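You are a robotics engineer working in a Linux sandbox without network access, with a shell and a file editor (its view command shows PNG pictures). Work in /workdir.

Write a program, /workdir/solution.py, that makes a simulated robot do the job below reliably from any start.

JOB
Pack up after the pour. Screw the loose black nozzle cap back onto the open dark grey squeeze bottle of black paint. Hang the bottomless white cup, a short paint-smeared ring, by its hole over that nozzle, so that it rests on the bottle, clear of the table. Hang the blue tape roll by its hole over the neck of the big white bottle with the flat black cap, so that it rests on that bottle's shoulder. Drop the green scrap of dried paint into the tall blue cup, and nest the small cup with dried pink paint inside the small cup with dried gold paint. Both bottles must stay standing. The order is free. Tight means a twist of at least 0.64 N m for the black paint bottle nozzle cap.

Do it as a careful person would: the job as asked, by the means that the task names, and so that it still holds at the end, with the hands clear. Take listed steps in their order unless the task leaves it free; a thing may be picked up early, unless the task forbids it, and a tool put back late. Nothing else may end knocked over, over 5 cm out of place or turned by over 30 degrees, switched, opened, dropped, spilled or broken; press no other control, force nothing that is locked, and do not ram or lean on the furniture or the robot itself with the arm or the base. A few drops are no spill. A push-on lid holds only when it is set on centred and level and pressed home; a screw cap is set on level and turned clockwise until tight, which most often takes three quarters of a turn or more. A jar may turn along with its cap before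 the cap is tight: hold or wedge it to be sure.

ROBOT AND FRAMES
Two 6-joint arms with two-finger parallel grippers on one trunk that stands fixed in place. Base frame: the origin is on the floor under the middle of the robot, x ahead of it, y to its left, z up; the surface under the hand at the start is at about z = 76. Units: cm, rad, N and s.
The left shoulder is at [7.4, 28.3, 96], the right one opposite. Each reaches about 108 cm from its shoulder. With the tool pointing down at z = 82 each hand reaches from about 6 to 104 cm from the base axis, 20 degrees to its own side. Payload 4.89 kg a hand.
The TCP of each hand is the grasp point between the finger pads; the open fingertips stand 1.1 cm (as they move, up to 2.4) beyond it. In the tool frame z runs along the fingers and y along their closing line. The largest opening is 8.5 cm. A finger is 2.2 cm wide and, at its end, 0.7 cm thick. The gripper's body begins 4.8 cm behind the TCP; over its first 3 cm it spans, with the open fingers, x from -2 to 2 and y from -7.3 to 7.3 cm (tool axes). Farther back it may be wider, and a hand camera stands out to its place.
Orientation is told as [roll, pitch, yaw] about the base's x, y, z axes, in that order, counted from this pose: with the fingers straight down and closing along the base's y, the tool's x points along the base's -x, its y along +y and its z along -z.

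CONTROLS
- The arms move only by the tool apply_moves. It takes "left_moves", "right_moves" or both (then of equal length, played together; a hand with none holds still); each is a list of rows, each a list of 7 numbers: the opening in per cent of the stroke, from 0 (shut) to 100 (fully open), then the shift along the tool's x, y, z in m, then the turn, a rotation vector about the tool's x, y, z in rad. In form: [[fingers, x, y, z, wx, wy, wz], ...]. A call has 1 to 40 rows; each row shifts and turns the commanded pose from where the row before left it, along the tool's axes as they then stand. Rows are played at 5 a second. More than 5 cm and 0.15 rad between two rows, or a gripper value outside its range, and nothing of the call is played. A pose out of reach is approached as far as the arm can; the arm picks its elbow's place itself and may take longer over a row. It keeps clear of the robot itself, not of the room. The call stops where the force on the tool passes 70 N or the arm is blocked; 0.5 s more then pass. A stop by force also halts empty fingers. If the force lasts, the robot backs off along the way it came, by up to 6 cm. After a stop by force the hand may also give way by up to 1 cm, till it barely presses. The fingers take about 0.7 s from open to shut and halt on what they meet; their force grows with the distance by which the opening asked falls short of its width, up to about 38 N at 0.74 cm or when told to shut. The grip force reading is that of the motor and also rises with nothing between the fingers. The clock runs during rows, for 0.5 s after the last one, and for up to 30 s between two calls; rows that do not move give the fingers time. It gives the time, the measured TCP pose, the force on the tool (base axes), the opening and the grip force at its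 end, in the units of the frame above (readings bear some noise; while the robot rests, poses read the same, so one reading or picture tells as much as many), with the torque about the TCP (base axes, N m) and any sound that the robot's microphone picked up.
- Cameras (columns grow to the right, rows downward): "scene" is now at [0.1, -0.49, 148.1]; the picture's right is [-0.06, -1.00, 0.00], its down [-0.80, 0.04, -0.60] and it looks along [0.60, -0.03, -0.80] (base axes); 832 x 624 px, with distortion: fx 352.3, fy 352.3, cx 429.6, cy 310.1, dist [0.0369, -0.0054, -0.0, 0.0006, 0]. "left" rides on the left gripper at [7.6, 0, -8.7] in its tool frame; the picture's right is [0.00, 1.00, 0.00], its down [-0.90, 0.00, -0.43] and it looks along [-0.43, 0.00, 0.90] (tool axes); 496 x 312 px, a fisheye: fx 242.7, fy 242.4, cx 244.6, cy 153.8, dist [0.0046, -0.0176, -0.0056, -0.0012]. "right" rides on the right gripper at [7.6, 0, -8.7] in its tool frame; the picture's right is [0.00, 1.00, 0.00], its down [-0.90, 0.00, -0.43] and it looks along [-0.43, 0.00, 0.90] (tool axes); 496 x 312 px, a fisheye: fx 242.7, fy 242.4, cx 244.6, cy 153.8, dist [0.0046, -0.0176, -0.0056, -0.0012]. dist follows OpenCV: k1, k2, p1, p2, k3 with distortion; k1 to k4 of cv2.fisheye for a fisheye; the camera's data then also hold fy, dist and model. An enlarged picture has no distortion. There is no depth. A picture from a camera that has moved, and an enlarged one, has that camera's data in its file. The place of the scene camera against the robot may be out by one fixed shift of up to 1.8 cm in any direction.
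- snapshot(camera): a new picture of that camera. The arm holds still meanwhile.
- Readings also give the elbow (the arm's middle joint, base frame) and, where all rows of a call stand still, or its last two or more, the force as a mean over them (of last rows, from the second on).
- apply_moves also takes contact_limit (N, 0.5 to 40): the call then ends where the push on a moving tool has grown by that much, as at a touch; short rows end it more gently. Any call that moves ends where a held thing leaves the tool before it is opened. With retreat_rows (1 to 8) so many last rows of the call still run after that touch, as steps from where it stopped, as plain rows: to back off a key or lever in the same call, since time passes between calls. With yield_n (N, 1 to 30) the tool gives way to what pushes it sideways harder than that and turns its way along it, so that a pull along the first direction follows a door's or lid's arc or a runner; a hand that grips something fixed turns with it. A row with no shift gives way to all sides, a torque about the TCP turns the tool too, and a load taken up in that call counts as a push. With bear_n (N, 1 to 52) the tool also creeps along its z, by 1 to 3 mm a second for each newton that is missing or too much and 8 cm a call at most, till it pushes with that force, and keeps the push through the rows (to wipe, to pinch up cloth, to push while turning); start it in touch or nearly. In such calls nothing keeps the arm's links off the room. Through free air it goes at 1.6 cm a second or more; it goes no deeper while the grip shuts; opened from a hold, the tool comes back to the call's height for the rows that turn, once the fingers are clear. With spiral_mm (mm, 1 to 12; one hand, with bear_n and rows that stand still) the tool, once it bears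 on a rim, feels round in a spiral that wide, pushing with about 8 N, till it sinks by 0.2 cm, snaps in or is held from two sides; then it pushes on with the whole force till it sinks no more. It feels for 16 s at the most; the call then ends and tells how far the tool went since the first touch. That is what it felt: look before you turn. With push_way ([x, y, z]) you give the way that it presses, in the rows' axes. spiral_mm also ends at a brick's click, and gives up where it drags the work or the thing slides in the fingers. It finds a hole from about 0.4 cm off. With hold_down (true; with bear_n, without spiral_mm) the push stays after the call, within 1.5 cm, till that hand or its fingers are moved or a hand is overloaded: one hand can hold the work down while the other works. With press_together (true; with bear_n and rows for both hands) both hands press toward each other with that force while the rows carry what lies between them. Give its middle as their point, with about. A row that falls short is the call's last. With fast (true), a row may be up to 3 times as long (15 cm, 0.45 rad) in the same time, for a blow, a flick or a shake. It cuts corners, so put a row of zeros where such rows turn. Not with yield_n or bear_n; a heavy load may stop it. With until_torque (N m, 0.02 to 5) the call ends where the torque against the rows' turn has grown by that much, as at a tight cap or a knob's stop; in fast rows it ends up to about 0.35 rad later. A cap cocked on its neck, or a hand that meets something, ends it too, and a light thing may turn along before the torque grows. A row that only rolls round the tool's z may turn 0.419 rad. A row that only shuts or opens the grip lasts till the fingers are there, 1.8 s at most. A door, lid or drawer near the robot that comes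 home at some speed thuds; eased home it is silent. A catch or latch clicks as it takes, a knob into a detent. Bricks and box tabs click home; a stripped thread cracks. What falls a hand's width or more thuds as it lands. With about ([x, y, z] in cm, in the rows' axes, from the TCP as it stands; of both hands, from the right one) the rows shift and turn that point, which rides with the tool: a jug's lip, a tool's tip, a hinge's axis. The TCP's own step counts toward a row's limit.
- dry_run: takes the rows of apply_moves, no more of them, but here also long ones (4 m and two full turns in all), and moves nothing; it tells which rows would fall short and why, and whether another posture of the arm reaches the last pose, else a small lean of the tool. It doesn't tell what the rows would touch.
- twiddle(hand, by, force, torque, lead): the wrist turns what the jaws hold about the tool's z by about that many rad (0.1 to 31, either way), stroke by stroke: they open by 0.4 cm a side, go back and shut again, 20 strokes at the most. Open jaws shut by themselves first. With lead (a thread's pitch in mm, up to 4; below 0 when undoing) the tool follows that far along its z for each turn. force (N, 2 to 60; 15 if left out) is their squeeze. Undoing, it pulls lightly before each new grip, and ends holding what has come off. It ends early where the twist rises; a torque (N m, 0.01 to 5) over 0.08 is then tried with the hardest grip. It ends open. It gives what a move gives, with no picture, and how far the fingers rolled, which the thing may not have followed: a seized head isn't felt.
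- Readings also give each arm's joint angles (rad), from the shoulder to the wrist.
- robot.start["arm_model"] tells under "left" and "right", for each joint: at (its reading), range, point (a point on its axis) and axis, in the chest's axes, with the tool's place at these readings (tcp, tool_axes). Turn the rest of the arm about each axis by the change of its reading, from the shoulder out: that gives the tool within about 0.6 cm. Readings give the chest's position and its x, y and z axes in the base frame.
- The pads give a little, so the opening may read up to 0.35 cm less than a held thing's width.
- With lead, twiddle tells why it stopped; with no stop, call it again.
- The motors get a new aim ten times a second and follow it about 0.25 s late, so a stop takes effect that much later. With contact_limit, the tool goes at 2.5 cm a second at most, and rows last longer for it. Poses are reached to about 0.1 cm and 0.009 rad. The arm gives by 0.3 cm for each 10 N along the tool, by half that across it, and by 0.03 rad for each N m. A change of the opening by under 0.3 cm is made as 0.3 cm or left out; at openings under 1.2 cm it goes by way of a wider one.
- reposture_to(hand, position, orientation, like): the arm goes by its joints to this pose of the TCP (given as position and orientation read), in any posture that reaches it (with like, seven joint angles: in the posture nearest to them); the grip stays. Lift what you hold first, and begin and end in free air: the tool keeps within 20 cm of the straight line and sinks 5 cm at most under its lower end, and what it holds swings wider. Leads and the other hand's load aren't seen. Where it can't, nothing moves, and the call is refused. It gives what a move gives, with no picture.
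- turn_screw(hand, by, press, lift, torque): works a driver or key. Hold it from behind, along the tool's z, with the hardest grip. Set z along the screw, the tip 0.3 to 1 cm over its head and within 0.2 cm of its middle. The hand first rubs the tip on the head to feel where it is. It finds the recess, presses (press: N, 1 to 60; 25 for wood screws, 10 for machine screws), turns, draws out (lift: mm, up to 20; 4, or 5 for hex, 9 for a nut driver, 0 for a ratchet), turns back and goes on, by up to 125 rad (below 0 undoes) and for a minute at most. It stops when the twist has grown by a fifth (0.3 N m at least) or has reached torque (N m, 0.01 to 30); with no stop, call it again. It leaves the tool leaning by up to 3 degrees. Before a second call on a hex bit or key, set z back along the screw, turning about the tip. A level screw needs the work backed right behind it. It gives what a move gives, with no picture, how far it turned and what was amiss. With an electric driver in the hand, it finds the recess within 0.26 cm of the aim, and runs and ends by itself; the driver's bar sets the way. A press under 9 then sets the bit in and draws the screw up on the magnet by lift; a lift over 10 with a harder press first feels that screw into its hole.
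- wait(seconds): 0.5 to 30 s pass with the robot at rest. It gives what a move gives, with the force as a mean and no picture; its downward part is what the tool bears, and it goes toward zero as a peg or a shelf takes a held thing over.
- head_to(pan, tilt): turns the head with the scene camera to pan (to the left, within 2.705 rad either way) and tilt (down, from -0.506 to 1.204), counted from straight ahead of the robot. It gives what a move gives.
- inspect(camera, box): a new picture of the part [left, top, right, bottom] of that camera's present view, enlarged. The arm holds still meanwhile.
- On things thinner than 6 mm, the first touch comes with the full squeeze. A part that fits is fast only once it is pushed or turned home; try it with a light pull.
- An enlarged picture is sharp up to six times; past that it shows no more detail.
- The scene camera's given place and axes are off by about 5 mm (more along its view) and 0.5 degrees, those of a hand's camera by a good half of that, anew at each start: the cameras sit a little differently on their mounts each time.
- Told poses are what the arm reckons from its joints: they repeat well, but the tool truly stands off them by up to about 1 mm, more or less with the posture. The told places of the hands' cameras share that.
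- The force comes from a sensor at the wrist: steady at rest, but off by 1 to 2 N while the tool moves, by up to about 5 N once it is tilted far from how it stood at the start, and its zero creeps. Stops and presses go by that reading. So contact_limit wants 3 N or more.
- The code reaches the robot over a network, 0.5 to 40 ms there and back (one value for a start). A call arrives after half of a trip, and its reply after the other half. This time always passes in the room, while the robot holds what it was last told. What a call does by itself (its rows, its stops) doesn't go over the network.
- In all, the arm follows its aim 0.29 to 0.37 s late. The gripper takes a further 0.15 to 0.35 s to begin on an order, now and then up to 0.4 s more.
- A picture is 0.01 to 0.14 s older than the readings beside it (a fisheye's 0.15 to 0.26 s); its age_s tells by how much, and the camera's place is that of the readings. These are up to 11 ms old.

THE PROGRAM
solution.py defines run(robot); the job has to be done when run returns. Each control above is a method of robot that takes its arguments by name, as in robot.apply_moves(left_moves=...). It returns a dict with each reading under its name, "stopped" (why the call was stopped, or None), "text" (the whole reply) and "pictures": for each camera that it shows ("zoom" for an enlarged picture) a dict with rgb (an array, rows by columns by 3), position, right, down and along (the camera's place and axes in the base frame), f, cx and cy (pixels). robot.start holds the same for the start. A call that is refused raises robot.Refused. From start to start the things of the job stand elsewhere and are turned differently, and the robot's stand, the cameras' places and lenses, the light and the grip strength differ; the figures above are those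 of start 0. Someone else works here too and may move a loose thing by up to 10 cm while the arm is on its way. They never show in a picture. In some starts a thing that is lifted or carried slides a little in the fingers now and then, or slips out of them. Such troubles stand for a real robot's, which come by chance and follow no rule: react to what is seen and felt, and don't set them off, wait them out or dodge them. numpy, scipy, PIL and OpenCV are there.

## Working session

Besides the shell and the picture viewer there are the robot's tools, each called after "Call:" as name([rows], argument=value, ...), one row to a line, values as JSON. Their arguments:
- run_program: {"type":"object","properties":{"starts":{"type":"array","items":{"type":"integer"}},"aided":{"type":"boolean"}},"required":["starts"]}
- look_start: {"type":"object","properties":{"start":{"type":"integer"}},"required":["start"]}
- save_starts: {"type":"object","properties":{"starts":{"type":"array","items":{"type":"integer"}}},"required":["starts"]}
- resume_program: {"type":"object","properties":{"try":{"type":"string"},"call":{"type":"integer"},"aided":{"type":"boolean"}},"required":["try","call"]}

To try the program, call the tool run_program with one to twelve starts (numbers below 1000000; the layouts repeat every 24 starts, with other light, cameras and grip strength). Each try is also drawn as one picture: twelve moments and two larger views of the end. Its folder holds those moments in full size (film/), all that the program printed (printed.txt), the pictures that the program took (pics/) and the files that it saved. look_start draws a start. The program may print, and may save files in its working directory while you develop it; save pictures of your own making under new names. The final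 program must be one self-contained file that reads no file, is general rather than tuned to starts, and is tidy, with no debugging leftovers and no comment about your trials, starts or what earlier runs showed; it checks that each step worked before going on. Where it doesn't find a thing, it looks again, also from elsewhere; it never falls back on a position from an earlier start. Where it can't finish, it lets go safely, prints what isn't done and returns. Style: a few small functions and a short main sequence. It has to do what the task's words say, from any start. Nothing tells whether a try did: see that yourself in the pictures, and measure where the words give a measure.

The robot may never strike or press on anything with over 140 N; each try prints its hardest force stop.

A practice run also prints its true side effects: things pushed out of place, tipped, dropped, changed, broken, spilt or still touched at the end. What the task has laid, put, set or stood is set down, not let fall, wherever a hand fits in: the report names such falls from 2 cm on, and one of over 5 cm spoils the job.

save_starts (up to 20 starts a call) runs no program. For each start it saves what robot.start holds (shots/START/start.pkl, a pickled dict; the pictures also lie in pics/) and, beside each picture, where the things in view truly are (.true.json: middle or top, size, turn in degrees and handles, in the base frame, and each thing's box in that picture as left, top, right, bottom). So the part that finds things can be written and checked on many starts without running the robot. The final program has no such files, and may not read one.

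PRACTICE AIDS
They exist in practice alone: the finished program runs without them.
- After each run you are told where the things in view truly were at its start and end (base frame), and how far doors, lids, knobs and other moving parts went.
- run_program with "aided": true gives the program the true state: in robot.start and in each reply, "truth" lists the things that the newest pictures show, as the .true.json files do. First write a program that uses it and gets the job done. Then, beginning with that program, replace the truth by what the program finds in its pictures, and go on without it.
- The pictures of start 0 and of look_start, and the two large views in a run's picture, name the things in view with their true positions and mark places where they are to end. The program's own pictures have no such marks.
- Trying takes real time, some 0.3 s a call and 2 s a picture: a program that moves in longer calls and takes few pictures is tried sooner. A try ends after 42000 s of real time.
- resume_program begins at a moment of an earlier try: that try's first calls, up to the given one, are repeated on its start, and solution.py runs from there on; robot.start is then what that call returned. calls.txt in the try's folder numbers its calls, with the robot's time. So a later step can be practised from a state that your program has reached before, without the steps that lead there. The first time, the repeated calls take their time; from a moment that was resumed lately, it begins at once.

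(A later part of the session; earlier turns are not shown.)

Call:
run_program(starts=[54,55,56,57,58,59], aided=true)

```text
start 54: the program ran to its end; ended at 1077 s after 863 calls; force stops 0; side effects: rinse cup tipped; open cup tipped; rinse cup was pushed out of place; open cup was dropped, not set down; rinse cup was dropped, not set down; picture: runs/031_start54/film.png
truly, at the start (base frame, cm): black paint bottle middle [40.0, 10.0, 86.4], turned -90.0 degrees; bottomless plastic cup middle [85.0, 10.0, 86.8], turned -90.0 degrees; masking tape middle [35.0, -27.0, 77.2], turned -90.0 degrees; bottle of titanium white acrylic middle [42.0, -10.0, 88.4], turned -90.0 degrees; dried paint skin middle [28.9, 21.9, 76.6], turned 0.0 degrees; blue rinsing cup middle [42.0, 25.0, 81.5], turned -90.0 degrees; used cup with dried pink paint middle [29.0, 2.0, 79.0], turned -90.0 degrees; used cup with dried gold paint middle [29.0, -12.0, 79.0], turned -90.0 degrees; titanium white acrylic cap middle [42.0, -10.0, 100.3], turned -90.0 degrees
truly, at the end (base frame, cm): black paint bottle middle [40.2, 10.0, 86.4], turned -90.0 degrees; masking tape middle [42.1, -10.0, 98.2], turned -75.0 degrees; bottle of titanium white acrylic middle [42.0, -10.0, 88.4], turned -90.0 degrees; blue rinsing cup middle [60.4, 54.9, 79.7], turned -79.0 degrees; used cup with dried pink paint middle [29.0, -12.0, 81.1], turned -107.0 degrees; used cup with dried gold paint middle [29.0, -12.0, 79.0], turned -86.0 degrees; white mixing cup middle [60.0, -56.0, 80.8], turned -90.0 degrees; titanium white acrylic cap middle [42.0, -10.0, 100.3], turned -90.0 degrees; wooden stir stick middle [58.0, -67.0, 76.1], turned -8.0 degrees
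truly, parts that move: paint spinner turns from 0 (shut) to 360 (open) degrees: -0 at the start, -0 to -0 on the way, -0 at the end
Trouble with the scrap: the scrap is not in sight.
Trouble with the cap: forced drop.
Trouble with the ring: forced drop.
Trouble with the ring: could not get round the ring.
Trouble with the ring: lost sight of the ring.
Trouble with the ring: lost sight of the ring.
Trouble with drawing the left hand back: the left hand fell short.
Trouble with the ring: could not get round the ring.
Trouble with the ring: lost sight of the ring.
Trouble with the ring: lost sight of the ring.
Trouble with the ring: lost sight of the ring.
Trouble with the ring: lost sight of the ring.
Trouble with the ring: lost sight of the ring.
Not done: scrap, ring

start 55: the program ran to its end; ended at 736 s after 508 calls; force stops 0; side effects: none; picture: runs/031_start55/film.png
truly, at the start (base frame, cm): black paint bottle middle [50.0, 5.0, 86.4], turned -90.0 degrees; bottomless plastic cup middle [95.0, 5.0, 86.8], turned -90.0 degrees; masking tape middle [45.0, -32.0, 77.2], turned -90.0 degrees; bottle of titanium white acrylic middle [52.0, -15.0, 88.4], turned -90.0 degrees; dried paint skin middle [38.9, 16.9, 76.6], turned 0.0 degrees; blue rinsing cup middle [52.0, 20.0, 81.5], turned -90.0 degrees; used cup with dried pink paint middle [39.0, -3.0, 79.0], turned -90.0 degrees; used cup with dried gold paint middle [39.0, -17.0, 79.0], turned -90.0 degrees; titanium white acrylic cap middle [52.0, -15.0, 100.3], turned -90.0 degrees; black paint bottle nozzle cap middle [49.0, 33.0, 78.3], turned -90.0 degrees
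truly, at the end (base frame, cm): black paint bottle middle [49.9, 5.3, 86.4], turned -90.0 degrees; bottomless plastic cup middle [49.9, 5.3, 96.0], turned -128.0 degrees; masking tape middle [52.2, -14.8, 98.0], turned -59.0 degrees; bottle of titanium white acrylic middle [52.0, -15.0, 88.4], turned -90.0 degrees; dried paint skin middle [52.1, 19.9, 77.0], turned 70.0 degrees; blue rinsing cup middle [52.0, 20.0, 81.5], turned -90.0 degrees; used cup with dried pink paint middle [39.0, -17.0, 81.2], turned -102.0 degrees; used cup with dried gold paint middle [39.0, -17.0, 79.0], turned -85.0 degrees; titanium white acrylic cap middle [52.0, -15.0, 100.3], turned -90.0 degrees
truly, parts that move: paint spinner turns from 0 (shut) to 360 (open) degrees: -0 at the start, -0 to -0 on the way, 0 at the end
Trouble with the cap: forced drop.
Trouble with the cap: could not get round the cap.
Trouble with the cap: could not get round the cap.
Trouble with the ring: forced drop.
Trouble with the ring: lost sight of the ring.
All done.

start 56: the program ran to its end; ended at 624 s after 417 calls; force stops 0; side effects: none; picture: runs/031_start56/film.png
truly, at the start (base frame, cm): black paint bottle middle [50.0, 5.0, 86.4], turned -90.0 degrees; bottomless plastic cup middle [95.0, 5.0, 86.8], turned -90.0 degrees; masking tape middle [45.0, -32.0, 77.2], turned -90.0 degrees; bottle of titanium white acrylic middle [52.0, -15.0, 88.4], turned -90.0 degrees; dried paint skin middle [38.9, 16.9, 76.6], turned 0.0 degrees; blue rinsing cup middle [52.0, 20.0, 81.5], turned -90.0 degrees; used cup with dried pink paint middle [39.0, -3.0, 79.0], turned -90.0 degrees; used cup with dried gold paint middle [39.0, -17.0, 79.0], turned -90.0 degrees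; titanium white acrylic cap middle [52.0, -15.0, 100.3], turned -90.0 degrees; black paint bottle nozzle cap middle [49.0, 33.0, 78.3], turned -90.0 degrees
truly, at the end (base frame, cm): black paint bottle middle [50.0, 5.1, 86.4], turned -90.0 degrees; bottomless plastic cup middle [50.0, 5.1, 96.1], turned 65.0 degrees; masking tape middle [52.0, -15.0, 97.9], turned -60.0 degrees; bottle of titanium white acrylic middle [52.0, -15.0, 88.4], turned -90.0 degrees; dried paint skin middle [52.4, 19.7, 77.1], turned 77.0 degrees; blue rinsing cup middle [52.0, 20.0, 81.5], turned -90.0 degrees; used cup with dried pink paint middle [38.9, -17.0, 81.2], turned -106.0 degrees; used cup with dried gold paint middle [38.9, -17.0, 79.0], turned -89.0 degrees; titanium white acrylic cap middle [52.0, -15.0, 100.3], turned -90.0 degrees
truly, parts that move: paint spinner turns from 0 (shut) to 360 (open) degrees: -0 at the start, -0 to 2.4 on the way, 2.3 at the end
Trouble with the cap: forced drop.
Trouble with the ring: forced drop.
Trouble with the ring: stopped in row 4 (left hand): the held thing left the tool; the commanded pose is now the measured one.
Trouble with the ring: stopped in row 4 (left hand): the held thing left the tool; the commanded pose is now the measured one.
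All done.

start 57: the program ran to its end; ended at 782 s after 509 calls; force stops 0; side effects: rinse cup tipped; paint skin on the floor; rinse cup was pushed out of place; rinse cup was dropped, not set down; picture: runs/031_start57/film.png
truly, at the start (base frame, cm): black paint bottle middle [50.0, 10.0, 86.4], turned -90.0 degrees; bottomless plastic cup middle [95.0, 10.0, 86.8], turned -90.0 degrees; masking tape middle [45.0, -27.0, 77.2], turned -90.0 degrees; bottle of titanium white acrylic middle [52.0, -10.0, 88.4], turned -90.0 degrees; dried paint skin middle [38.9, 21.9, 76.6], turned 0.0 degrees; blue rinsing cup middle [52.0, 25.0, 81.5], turned -90.0 degrees; used cup with dried pink paint middle [39.0, 2.0, 79.0], turned -90.0 degrees; used cup with dried gold paint middle [39.0, -12.0, 79.0], turned -90.0 degrees; titanium white acrylic cap middle [52.0, -10.0, 100.3], turned -90.0 degrees; black paint bottle nozzle cap middle [49.0, 38.0, 78.3], turned -90.0 degrees
truly, at the end (base frame, cm): black paint bottle middle [50.0, 10.0, 86.4], turned -89.0 degrees; bottomless plastic cup middle [50.0, 10.0, 96.7], turned -164.0 degrees; masking tape middle [52.0, -10.0, 98.2], turned -75.0 degrees; bottle of titanium white acrylic middle [52.0, -10.0, 88.4], turned -90.0 degrees; used cup with dried pink paint middle [39.0, -12.0, 81.1], turned -107.0 degrees; used cup with dried gold paint middle [39.0, -12.0, 79.0], turned -88.0 degrees
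truly, parts that move: paint spinner turns from 0 (shut) to 360 (open) degrees: -0 at the start, -0 to -0 on the way, 0 at the end
Trouble with the scrap: stopped in row 4 (left hand): the held thing left the tool; the commanded pose is now the measured one.
Trouble with the scrap: stopped in row 4 (left hand): the held thing left the tool; the commanded pose is now the measured one.
Trouble with the scrap: stopped in row 4 (left hand): the held thing left the tool; the commanded pose is now the measured one.
Trouble with the scrap: the scrap is not in sight.
Trouble with the cap: forced drop.
Trouble with the ring: forced drop.
Trouble with the ring: stopped in row 4 (right hand): the held thing left the tool; the commanded pose is now the measured one.
Trouble with the ring: stopped in row 4 (right hand): the held thing left the tool; the commanded pose is now the measured one.
Trouble with the ring: stopped in row 4 (right hand): the held thing left the tool; the commanded pose is now the measured one.
Not done: scrap

start 58: the program ran to its end; ended at 737 s after 563 calls; force stops 0; side effects: black bottle/cap on the floor; picture: runs/031_start58/film.png
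truly, at the start (base frame, cm): black paint bottle middle [50.0, 5.0, 86.4], turned -90.0 degrees; bottomless plastic cup middle [95.0, 5.0, 86.8], turned -90.0 degrees; masking tape middle [45.0, -32.0, 77.2], turned -90.0 degrees; bottle of titanium white acrylic middle [52.0, -15.0, 88.4], turned -90.0 degrees; dried paint skin middle [38.9, 16.9, 76.6], turned 0.0 degrees; blue rinsing cup middle [52.0, 20.0, 81.5], turned -90.0 degrees; used cup with dried pink paint middle [39.0, -3.0, 79.0], turned -90.0 degrees; used cup with dried gold paint middle [39.0, -17.0, 79.0], turned -90.0 degrees; titanium white acrylic cap middle [52.0, -15.0, 100.3], turned -90.0 degrees
truly, at the end (base frame, cm): black paint bottle middle [49.8, 5.2, 86.4], turned -87.0 degrees; bottomless plastic cup middle [95.0, 5.0, 86.8], turned -90.0 degrees; masking tape middle [52.0, -15.0, 97.9], turned -60.0 degrees; bottle of titanium white acrylic middle [52.0, -15.0, 88.4], turned -90.0 degrees; blue rinsing cup middle [52.0, 20.0, 81.5], turned -89.0 degrees; used cup with dried pink paint middle [39.0, -17.1, 81.1], turned -107.0 degrees; used cup with dried gold paint middle [39.0, -17.1, 79.0], turned -87.0 degrees; titanium white acrylic cap middle [52.0, -15.0, 100.3], turned -90.0 degrees
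truly, parts that move: paint spinner turns from 0 (shut) to 360 (open) degrees: -0 at the start, -0 to -0 on the way, -0 at the end
Trouble with the cap: forced drop.
Trouble with the cap: stopped in row 6 (left hand): the held thing left the tool; the commanded pose is now the measured one.
Trouble with the cap: lost sight of the cap.
Trouble with the cap: lost sight of the cap.
Trouble with the cap: lost sight of the cap.
Trouble with the cap: lost sight of the cap.
Trouble with the cap: the cap is not in sight.
Not done: cap, ring

start 59: the program ran to its end; ended at 1101 s after 901 calls; force stops 0; side effects: open cup tipped; open cup was dropped, not set down; picture: runs/031_start59/film.png
truly, at the start (base frame, cm): black paint bottle middle [50.0, 0.0, 86.4], turned -90.0 degrees; bottomless plastic cup middle [95.0, 0.0, 86.8], turned -90.0 degrees; masking tape middle [45.0, -37.0, 77.2], turned -90.0 degrees; bottle of titanium white acrylic middle [52.0, -20.0, 88.4], turned -90.0 degrees; dried paint skin middle [38.9, 11.9, 76.6], turned 0.0 degrees; blue rinsing cup middle [52.0, 15.0, 81.5], turned -90.0 degrees; used cup with dried pink paint middle [39.0, -8.0, 79.0], turned -90.0 degrees; used cup with dried gold paint middle [39.0, -22.0, 79.0], turned -90.0 degrees; titanium white acrylic cap middle [52.0, -20.0, 100.3], turned -90.0 degrees; black paint bottle nozzle cap middle [49.0, 28.0, 78.3], turned -90.0 degrees
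truly, at the end (base frame, cm): black paint bottle middle [50.1, -0.1, 86.4], turned -90.0 degrees; masking tape middle [52.0, -20.0, 98.2], turned -74.0 degrees; bottle of titanium white acrylic middle [52.0, -20.0, 88.4], turned -90.0 degrees; dried paint skin middle [52.2, 14.8, 77.0], turned 76.0 degrees; blue rinsing cup middle [52.0, 15.0, 81.5], turned -90.0 degrees; used cup with dried pink paint middle [39.0, -22.0, 81.1], turned -3.0 degrees; used cup with dried gold paint middle [39.0, -22.0, 79.0], turned -87.0 degrees; titanium white acrylic cap middle [52.0, -20.0, 100.3], turned -90.0 degrees
truly, parts that move: paint spinner turns from 0 (shut) to 360 (open) degrees: -0 at the start, -0 to -0 on the way, -0 at the end
Trouble with the cap: forced drop.
Trouble with the ring: forced drop.
Trouble with the ring: could not get round the ring.
Trouble with the ring: could not get round the ring.
Trouble with the ring: could not get round the ring.
Trouble with the ring: could not get round the ring.
Trouble with the ring: could not get round the ring.
Trouble with the ring: could not get round the ring.
Trouble with the ring: could not get round the ring.
Trouble with the ring: could not get round the ring.
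Trouble with the ring: could not get round the ring.
Not done: ring
```

```bash
cd /workdir && python3 dev/story.py 'runs/031_*' | cut -c1-600; for s in 54 57; do awk '/^bring \(scrap/,/^bring \(cap/' runs/031_start$s/log.txt | grep -E "#[0-9]+ (move|fing)|track|TRUE|choose|held" | sed 's/stopped in row.*//;s/-0.00/0/g;s/0\.00/0/g' | cut -c1-150 | head -48; echo; done
```

```text
== runs/031_start54 real 1430 cpu 163 robot 1076.9
   scrap#62 deliver#74 @(19.6,45.2,77.0,t160)NOTFOUND !scrap is not in sight
   cap#114 deliver#126 DROP @(-6.7,22.5,78.3,t0) deliver#151 twist#164 OK
   ring#195 deliver#207 DROP @(18.6,-14.9,78.6,t180)WRONG[-34.47 -4.18 0.36]t98 !could not get round ring @(18.6,-14.9,78.6,t180)WRONG[-34.47 -58.26 0.41]t99 !lost sight of ring @(18.6,-14.9,78.6,t180)WRONG[-34.58 -16.75 -0.74]t98 !lost sight of ring @(18.6,-14.9,78.6,t180)WRONG[-34.34 -36.47 0.57]t98 !could not get round ring @(18.6,-14.9,78.6,t180)WRONG[-17.26 -29.15 0.56]t90 !lost sight of ring @(18.6,-14.9,78.6,t180)WRONG[-34.24 -4.26 1.86]t98 !lost sight of ring @(18.6,-14.9,78.6,t180)WRONG[-18.08 -25.82 0.52]t90 !lost sight of ring @(18.6,-14.9,78.6,t180)WRONG[-34.37 -7.69 0.68]t98 !lost
== runs/031_start55 real 1003 cpu 71 robot 736.3
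   cap#94 deliver#106 DROP @(-9.1,16.9,77.6,t127) !could not get round cap @(-9.1,16.9,77.6,t127) !could not get round cap @(-9.1,16.9,77.6,t127) put_down#235 @(-0.7,29.8,78.3,t0) deliver#259 twist#275 OK
   ring#306 deliver#318 DROP @(-6.1,-6.4,79.1,t98) put_down#346 @(-5.9,28.5,78.9,t98)WRONG[-9.21 -51.82 2.09]t98 !lost sight of ring @(-5.9,28.5,78.9,t98) put_down#445 @(-5.9,29.4,77.9,t0) deliver#468 OK
== runs/031_start56 real 856 cpu 55 robot 624.3
   cap#94 deliver#106 DROP @(-6.9,7.0,78.3,t0) deliver#131 twist#153 OK
   ring#184 deliver#203 DROP @(35.2,-4.1,88.0,t98) !stopped in row 4 (left hand): held~s now the measured one @(34.5,-1.6,86.8,t180) put_down#271 @(-1.0,30.0,78.9,t98) !stopped in row 4 (left hand): held~s now the measured one @(-0.9,38.7,77.9,t0) deliver#377 OK
== runs/031_start57 real 1040 cpu 48 robot 782.0
   scrap#62 !stopped in row 4 (left hand): held~s now the measured one @(-10.5,11.9,76.6,t0) !stopped in row 4 (left hand): held~s now the measured one @(-10.0,15.9,76.6,t175) !stopped in row 4 (left hand): held~s now the measured one @(-10.5,19.6,76.6,t175) deliver#146 @(33.4,85.0,0.6,t175)NOTFOUND !scrap is not in sight
   cap#186 deliver#198 DROP @(-12.8,13.6,77.6,t127) put_down#223 @(-5.0,-55.4,78.3,t0) deliver#247 twist#262 OK
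   ring#293 deliver#312 DROP @(4.0,-30.6,79.1,t98) !stopped in row 4 (right hand): hel~s now the measured one @(3.1,-29.5,77.9,t180) !stopped in row 4 (right hand): hel~s now the measured one @(3.1,-29.8,77.9,t180) !stopped in row 4 (right hand): hel~s now the measured one @(3.9,-30.3,77.9,t180) put_down#417 @(-0.5,-52.9,78.9,t98) put_down#446 @(-5.6,-57.3,77.9,t0) deliver#469 OK
== runs/031_start58 real 1011 cpu 118 robot 737.0
   cap#94 deliver#106 DROP @(7.9,-0.3,77.6,t127) !no hand gets at cap set_aside#125 put_down#136 put_down#161 put_down#178 !stopped in row 6 (left hand): held~s now the measured one @(-11.6,9.5,77.6,t127)WRONG[17.00 -15.26 0.93]t97 !no hand gets at cap set_aside#217 put_down#228 !lost sight of cap @(-11.6,9.5,77.6,t127)WRONG[13.26 14.98 4.18]t87 !lost sight of cap @(-11.6,9.5,77.6,t127)WRONG[13.39 14.79 2.55]t85 !lost sight of cap @(-11.6,9.5,77.6,t127)NOTFOUND !cap is not in sight @(-11.6,9.5,77.6,t127)WRONG[13.53 13.40 2.93]t88 !lost sight of cap @(-11.6,9.5,77.6,t127)NOTFOUND !cap is not in
== runs/031_start59 real 1457 cpu 167 robot 1101.4
   cap#107 deliver#119 DROP @(-0.9,28.5,78.3,t0) deliver#144 twist#157 OK
   ring#188 deliver#200 DROP @(17.8,-9.4,79.8,t98)WRONG[-33.41 -7.76 -0.79]t99 !could not get round ring @(17.8,-9.4,79.8,t98)WRONG[-33.38 -7.12 -0.79]t99 !could not get round ring @(17.8,-9.4,79.8,t98)WRONG[-33.38 -8.47 -0.79]t99 !could not get round ring @(17.8,-9.4,79.8,t98)WRONG[-33.36 -7.33 -0.79]t99 !could not get round ring @(17.8,-9.4,79.8,t98)WRONG[-33.39 -7.89 -0.79]t99 !could not get round ring @(17.8,-9.4,79.8,t98)WRONG[-33.38 -7.79 -0.79]t99 !could not get round ring @(17.8,-9.4,79.8,t98)WRONG[-33.39 -6.92 -0.79]t99 !could not get round ring @(17.8,-9.4,79.8,t98)WRONG[-33.39 -7.05
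    TRUE scrap rel -11.1 11.9 z 76.6 tilt 0 found ERR [0 0.40 0.05] tilt 90/0
      choose (left,[28.90 22.30 78.14 0 0 -1.52]) room [2.32] marks [51.88 56.88]
      #66 move left [28.92 22.29 88.13 0 0 -1.51] w 6.64 0.1 F [0.1, 0.1, 0.3] 
      track scrap 1 (0.57,[28.96 22.30 76.65 1.00 0.05 0]) ERR [0.06 0.40 0.05] tilt 90/0
      #68 move left [28.88 22.27 82.13 0 0 -1.52] w 6.64 0.0 F [-0.1, -0.1, 0.3] 
      track scrap 1 (0.57,[29.00 22.24 76.65 1.00 0.06 0]) ERR [0.10 0.34 0.05] tilt 90/0
      #70 move left [28.99 22.26 78.19 0 0 -1.52] w 6.64 0.0 F [-0.2, 0.4, 0.7] 
      track scrap 1 (0.56,[29.05 22.13 76.65 1.00 0.08 0]) ERR [0.15 0.23 0.05] tilt 90/0
      #72 move left [28.98 22.16 78.06 -0.01 0 -1.51] w 6.64 0.1 F [0.3, 0.9, 0.4] 
    #73 fingers left [29.04 22.15 78.21 0 0 -1.51] w 4.16 6.9 F [1.7, 0.2, 3.6] 
    #74 move left [29.02 22.15 84.06 0 0 -1.51] w 4.12 6.2 F [0.0, 0.3, -0.2] 
    choose (left,[42.04 25.07 88.06 0 0 0]) room [4.34] marks [51.88 56.88]
    #77 move left [46.08 25.12 96.01 0 0 -0.01] w 4.12 6.5 F [-0.2, 0.3, 0.1] 
      track scrap 1 (0.52,[46.03 25.12 94.45 0.02 -1.00 0]) ERR [-0.27 0.02 0.05] tilt 90/0
      held [0.05 0 1.56 -0.02 -1.00 0] ERR [-0.27 0.02 0.05] tilt 90/0
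    track blue 1 (0.69,[41.92 25.08 81.50 0 0 1.00]) ERR [-0.08 0.08 0] tilt 0/0
      #79 move left [41.98 25.01 95.14 0 0 0] w 4.12 6.3 F [0.1, 0.0, 0.5] 
      #80 move left [41.98 25.09 89.59 0.01 0 0] w 4.12 6.7 F [-0.3, 0.1, 0.4] 
      #81 move left [41.93 25.09 88.05 0 0 0] w 4.12 7.1 F [-0.2, 0.3, 0.3] 
      #82 fingers left [41.93 25.09 88.06 0 0 0] w 5.36 0.0 F [-0.2, 0.1, 1.0]  heard: thud
      #83 move left [41.96 25.16 96.07 0 0 0] w 5.36 0.0 F [-0.7, 0.4, -0.3] 
    #85 move left [40.08 52.04 113.95 0 0 0] w 5.36 0.1 F [0.3, -0.4, 0.4] 
    #88 move left [47.93 25.05 100.43 0 0 0] w 8.52 0.1 F [-0.3, 0.3, 0.4]  heard: thud
    #91 move left [40.02 52.01 114.04 0 0 0] w 8.52 0.0 F [0.1, 0.0, 0.1] 
    #94 move left [49.77 28.94 109.94 0 0 -0.01] w 8.52 0.0 F [0.0, 0.5, 0.2] 
    #97 move left [49.90 6.86 109.97 0.01 0 0] w 8.52 0.0 F [-0.2, 0.4, 0.1] 
    #100 move left [39.99 51.95 113.83 -0.01 0 0] w 8.52 0.1 F [0.0, 0.2, -0.1] 
    #102 move right [49.97 -13.08 109.84 0 0 0] w 8.52 0.1 F [0.0, -0.3, 0.8] 
    #105 move right [35.84 -15.20 110.02 0 0 0] w 8.52 0.2 F [-0.2, 0.1, 0.1] 
    #108 move right [40.20 -51.96 113.91 0 0 0.01] w 8.52 0.2 F [0.0, 0.8, 0.0] 
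    #110 move left [35.82 29.92 109.94 0 0 0] w 8.52 0.2 F [0.1, 0.1, 0.1] 
    TRUE scrap rel 19.6 45.2 z 77.0 tilt 160 found 
  #114 move left [40.09 51.96 114.09 0 0 -0.01] w 8.52 0.0 F [0.2, -0.6, 0.3] 

    TRUE scrap rel -11.1 11.9 z 76.6 tilt 0 found ERR [-0.05 0.40 0.05] tilt 90/0
      choose (left,[38.85 22.30 78.14 0 0 -1.51]) room [2.42] marks [62.12 57.00]
      #66 move left [38.84 22.29 88.09 0 0 -1.51] w 6.63 0.0 F [-0.2, 0.2, 0.4] 
      track scrap 1 (0.58,[39.03 22.06 76.65 1.00 0.07 0]) ERR [0.13 0.16 0.05] tilt 90/0
      #68 move left [38.98 22.10 82.10 -0.01 0 -1.51] w 6.63 0.2 F [-0.2, 0.2, 0.8] 
      track scrap 1 (0.57,[39.07 22.14 76.65 1.00 0.07 0]) ERR [0.17 0.24 0.05] tilt 90/0
      #70 move left [39.05 22.09 78.12 0 0.01 -1.51] w 6.63 0.1 F [-0.3, 0.4, 0.5] 
      track scrap 1 (0.57,[38.99 22.16 76.65 1.00 0.07 0]) ERR [0.09 0.26 0.05] tilt 90/0
      #72 move left [39.04 22.20 78.14 0 0 -1.51] w 6.63 0.1 F [0.1, 0.0, 0.0] 
    #73 fingers left [39.04 22.20 78.27 0 0 -1.51] w 4.03 13.7 F [-0.4, 0.0, 3.2] 
    #74 move left [38.99 22.21 83.48 0 0 -1.51] w 3.95 0.0 F [-0.3, -0.2, -0.2] 
    !! pick Trouble('
    #76 fingers left [38.98 22.22 83.48 0 0 -1.51] w 5.95 0.1 F [-0.4, -0.2, -0.2] 
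    #77 move left [38.97 22.22 91.49 0 0 -1.51] w 5.95 0.0 F [-0.3, 0.1, -0.5] 
    #79 move left [39.96 51.98 113.99 0 0 0] w 5.95 0.0 F [-0.3, -0.3, 0.1] 
    #82 move left [58.18 25.11 100.52 0 0 0] w 8.53 0.1 F [-0.6, -0.3, 0.3] 
    #85 move left [39.84 52.01 113.88 -0.01 -0.01 0.01] w 8.53 0.1 F [0.7, -0.1, 0.1] 
    track scrap 1.5 (0.58,[39.28 22.28 76.65 0.99 0.14 0]) ERR [-0.22 0.38 0.05] tilt 90/0
    TRUE scrap rel -10.5 11.9 z 76.6 tilt 0 found ERR [-0.22 0.38 0.05] tilt 90/0
      choose (left,[39.28 22.28 78.14 0 0 -1.43]) room [2.10] marks [62.12 57.00]
      #90 move left [39.16 22.32 88.14 0 0 -1.43] w 6.63 0.0 F [-0.8, 0.7, 0.6] 
      track scrap 1 (0.58,[39.52 22.12 76.65 0.99 0.15 0]) ERR [0.02 0.22 0.05] tilt 90/0
      #92 move left [39.54 22.09 82.18 0 0 -1.42] w 6.63 0.0 F [-0.4, 0.0, 0.5] 
      track scrap 1 (0.57,[39.59 22.17 76.65 0.99 0.17 0]) ERR [0.09 0.27 0.05] tilt 90/0
      #94 move left [39.63 22.17 78.08 0 0 -1.42] w 6.63 0.1 F [-0.7, 0.1, 0.4] 
      track scrap 1 (0.57,[39.57 22.16 76.65 0.99 0.17 0]) ERR [0.07 0.26 0.05] tilt 90/0
      #96 move left [39.51 22.17 78.18 0 0 -1.42] w 6.63 0.0 F [-0.4, 0.1, 0.6] 
    #97 fingers left [39.60 22.17 78.24 0 0 -1.43] w 4.08 13.7 F [0.4, 0.7, 2.1] 
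    #98 move left [39.55 22.27 84.14 0 0 -1.43] w 4.0 0.0 F [-0.3, -0.5, -0.6] 
    !! pick Trouble('
    #100 fingers left [39.55 22.27 84.14 0 0 -1.43] w 6.03 0.1 F [-0.3, -0.3, -0.6] 
    #101 move left [39.54 22.26 92.12 0 0 -1.43] w 6.03 0.0 F [-0.8, 0.0, -0.1] 
    #103 move left [40.03 52.05 114.06 0 0 0] w 6.01 0.1 F [0.0, -0.4, 0.4] 
    #106 move left [57.98 25.04 100.49 0 0 -0.01] w 8.53 0.1 F [-0.5, -0.2, 0.0] 
    #109 move left [39.95 52.01 113.93 0 0 0] w 8.53 0.1 F [0.0, 0.4, -0.2] 
    track scrap 1.5 (0.55,[40.02 25.90 76.65 0.86 -0.51 0]) ERR [0.02 0 0.05] tilt 90/175
    TRUE scrap rel -10.0 15.9 z 76.6 tilt 175 found ERR [0.02 0 0.05] tilt 90/175
      choose (left,[40.02 25.90 78.15 0 0 1.03]) room [1.21] marks [62.12 57.00]
      #114 move left [40.01 25.79 88.21 0 0 1.03] w 6.6 0.1 F [-0.2, 0.7, 0.2] 
      track scrap 1 (0.51,[40.07 25.75 76.65 0.89 -0.45 0]) ERR [0.07 -0.15 0.05] tilt 90/175
      #116 move left [40.04 25.83 82.09 0 -0.01 1.03] w 6.6 0.1 F [0.1, 0.1, 0.4] 
      track scrap 1 (0.49,[40.12 25.92 76.65 0.89 -0.46 0]) ERR [0.12 0.02 0.05] tilt 90/175
      #118 move left [40.04 25.89 78.20 0 0 1.03] w 6.6 0.1 F [0.2, 0.4, -0.2] 
      track scrap 1 (0.46,[40.09 25.99 76.65 0.89 -0.45 0]) ERR [0.09 0.09 0.05] tilt 90/175
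      #120 move left [40.14 25.97 78.20 0 0 1.03] w 6.63 0.0 F [0.0, 0.6, 0.2] 
    #121 fingers left [40.11 25.96 78.32 0 0 1.03] w 3.56 24.0 F [-2.1, 0.0, 8.5] 
    #122 move left [40.08 25.97 84.16 0 0 1.03] w 3.87 0.2 F [0.2, 0.4, -0.8] 
    !! pick Trouble('
```

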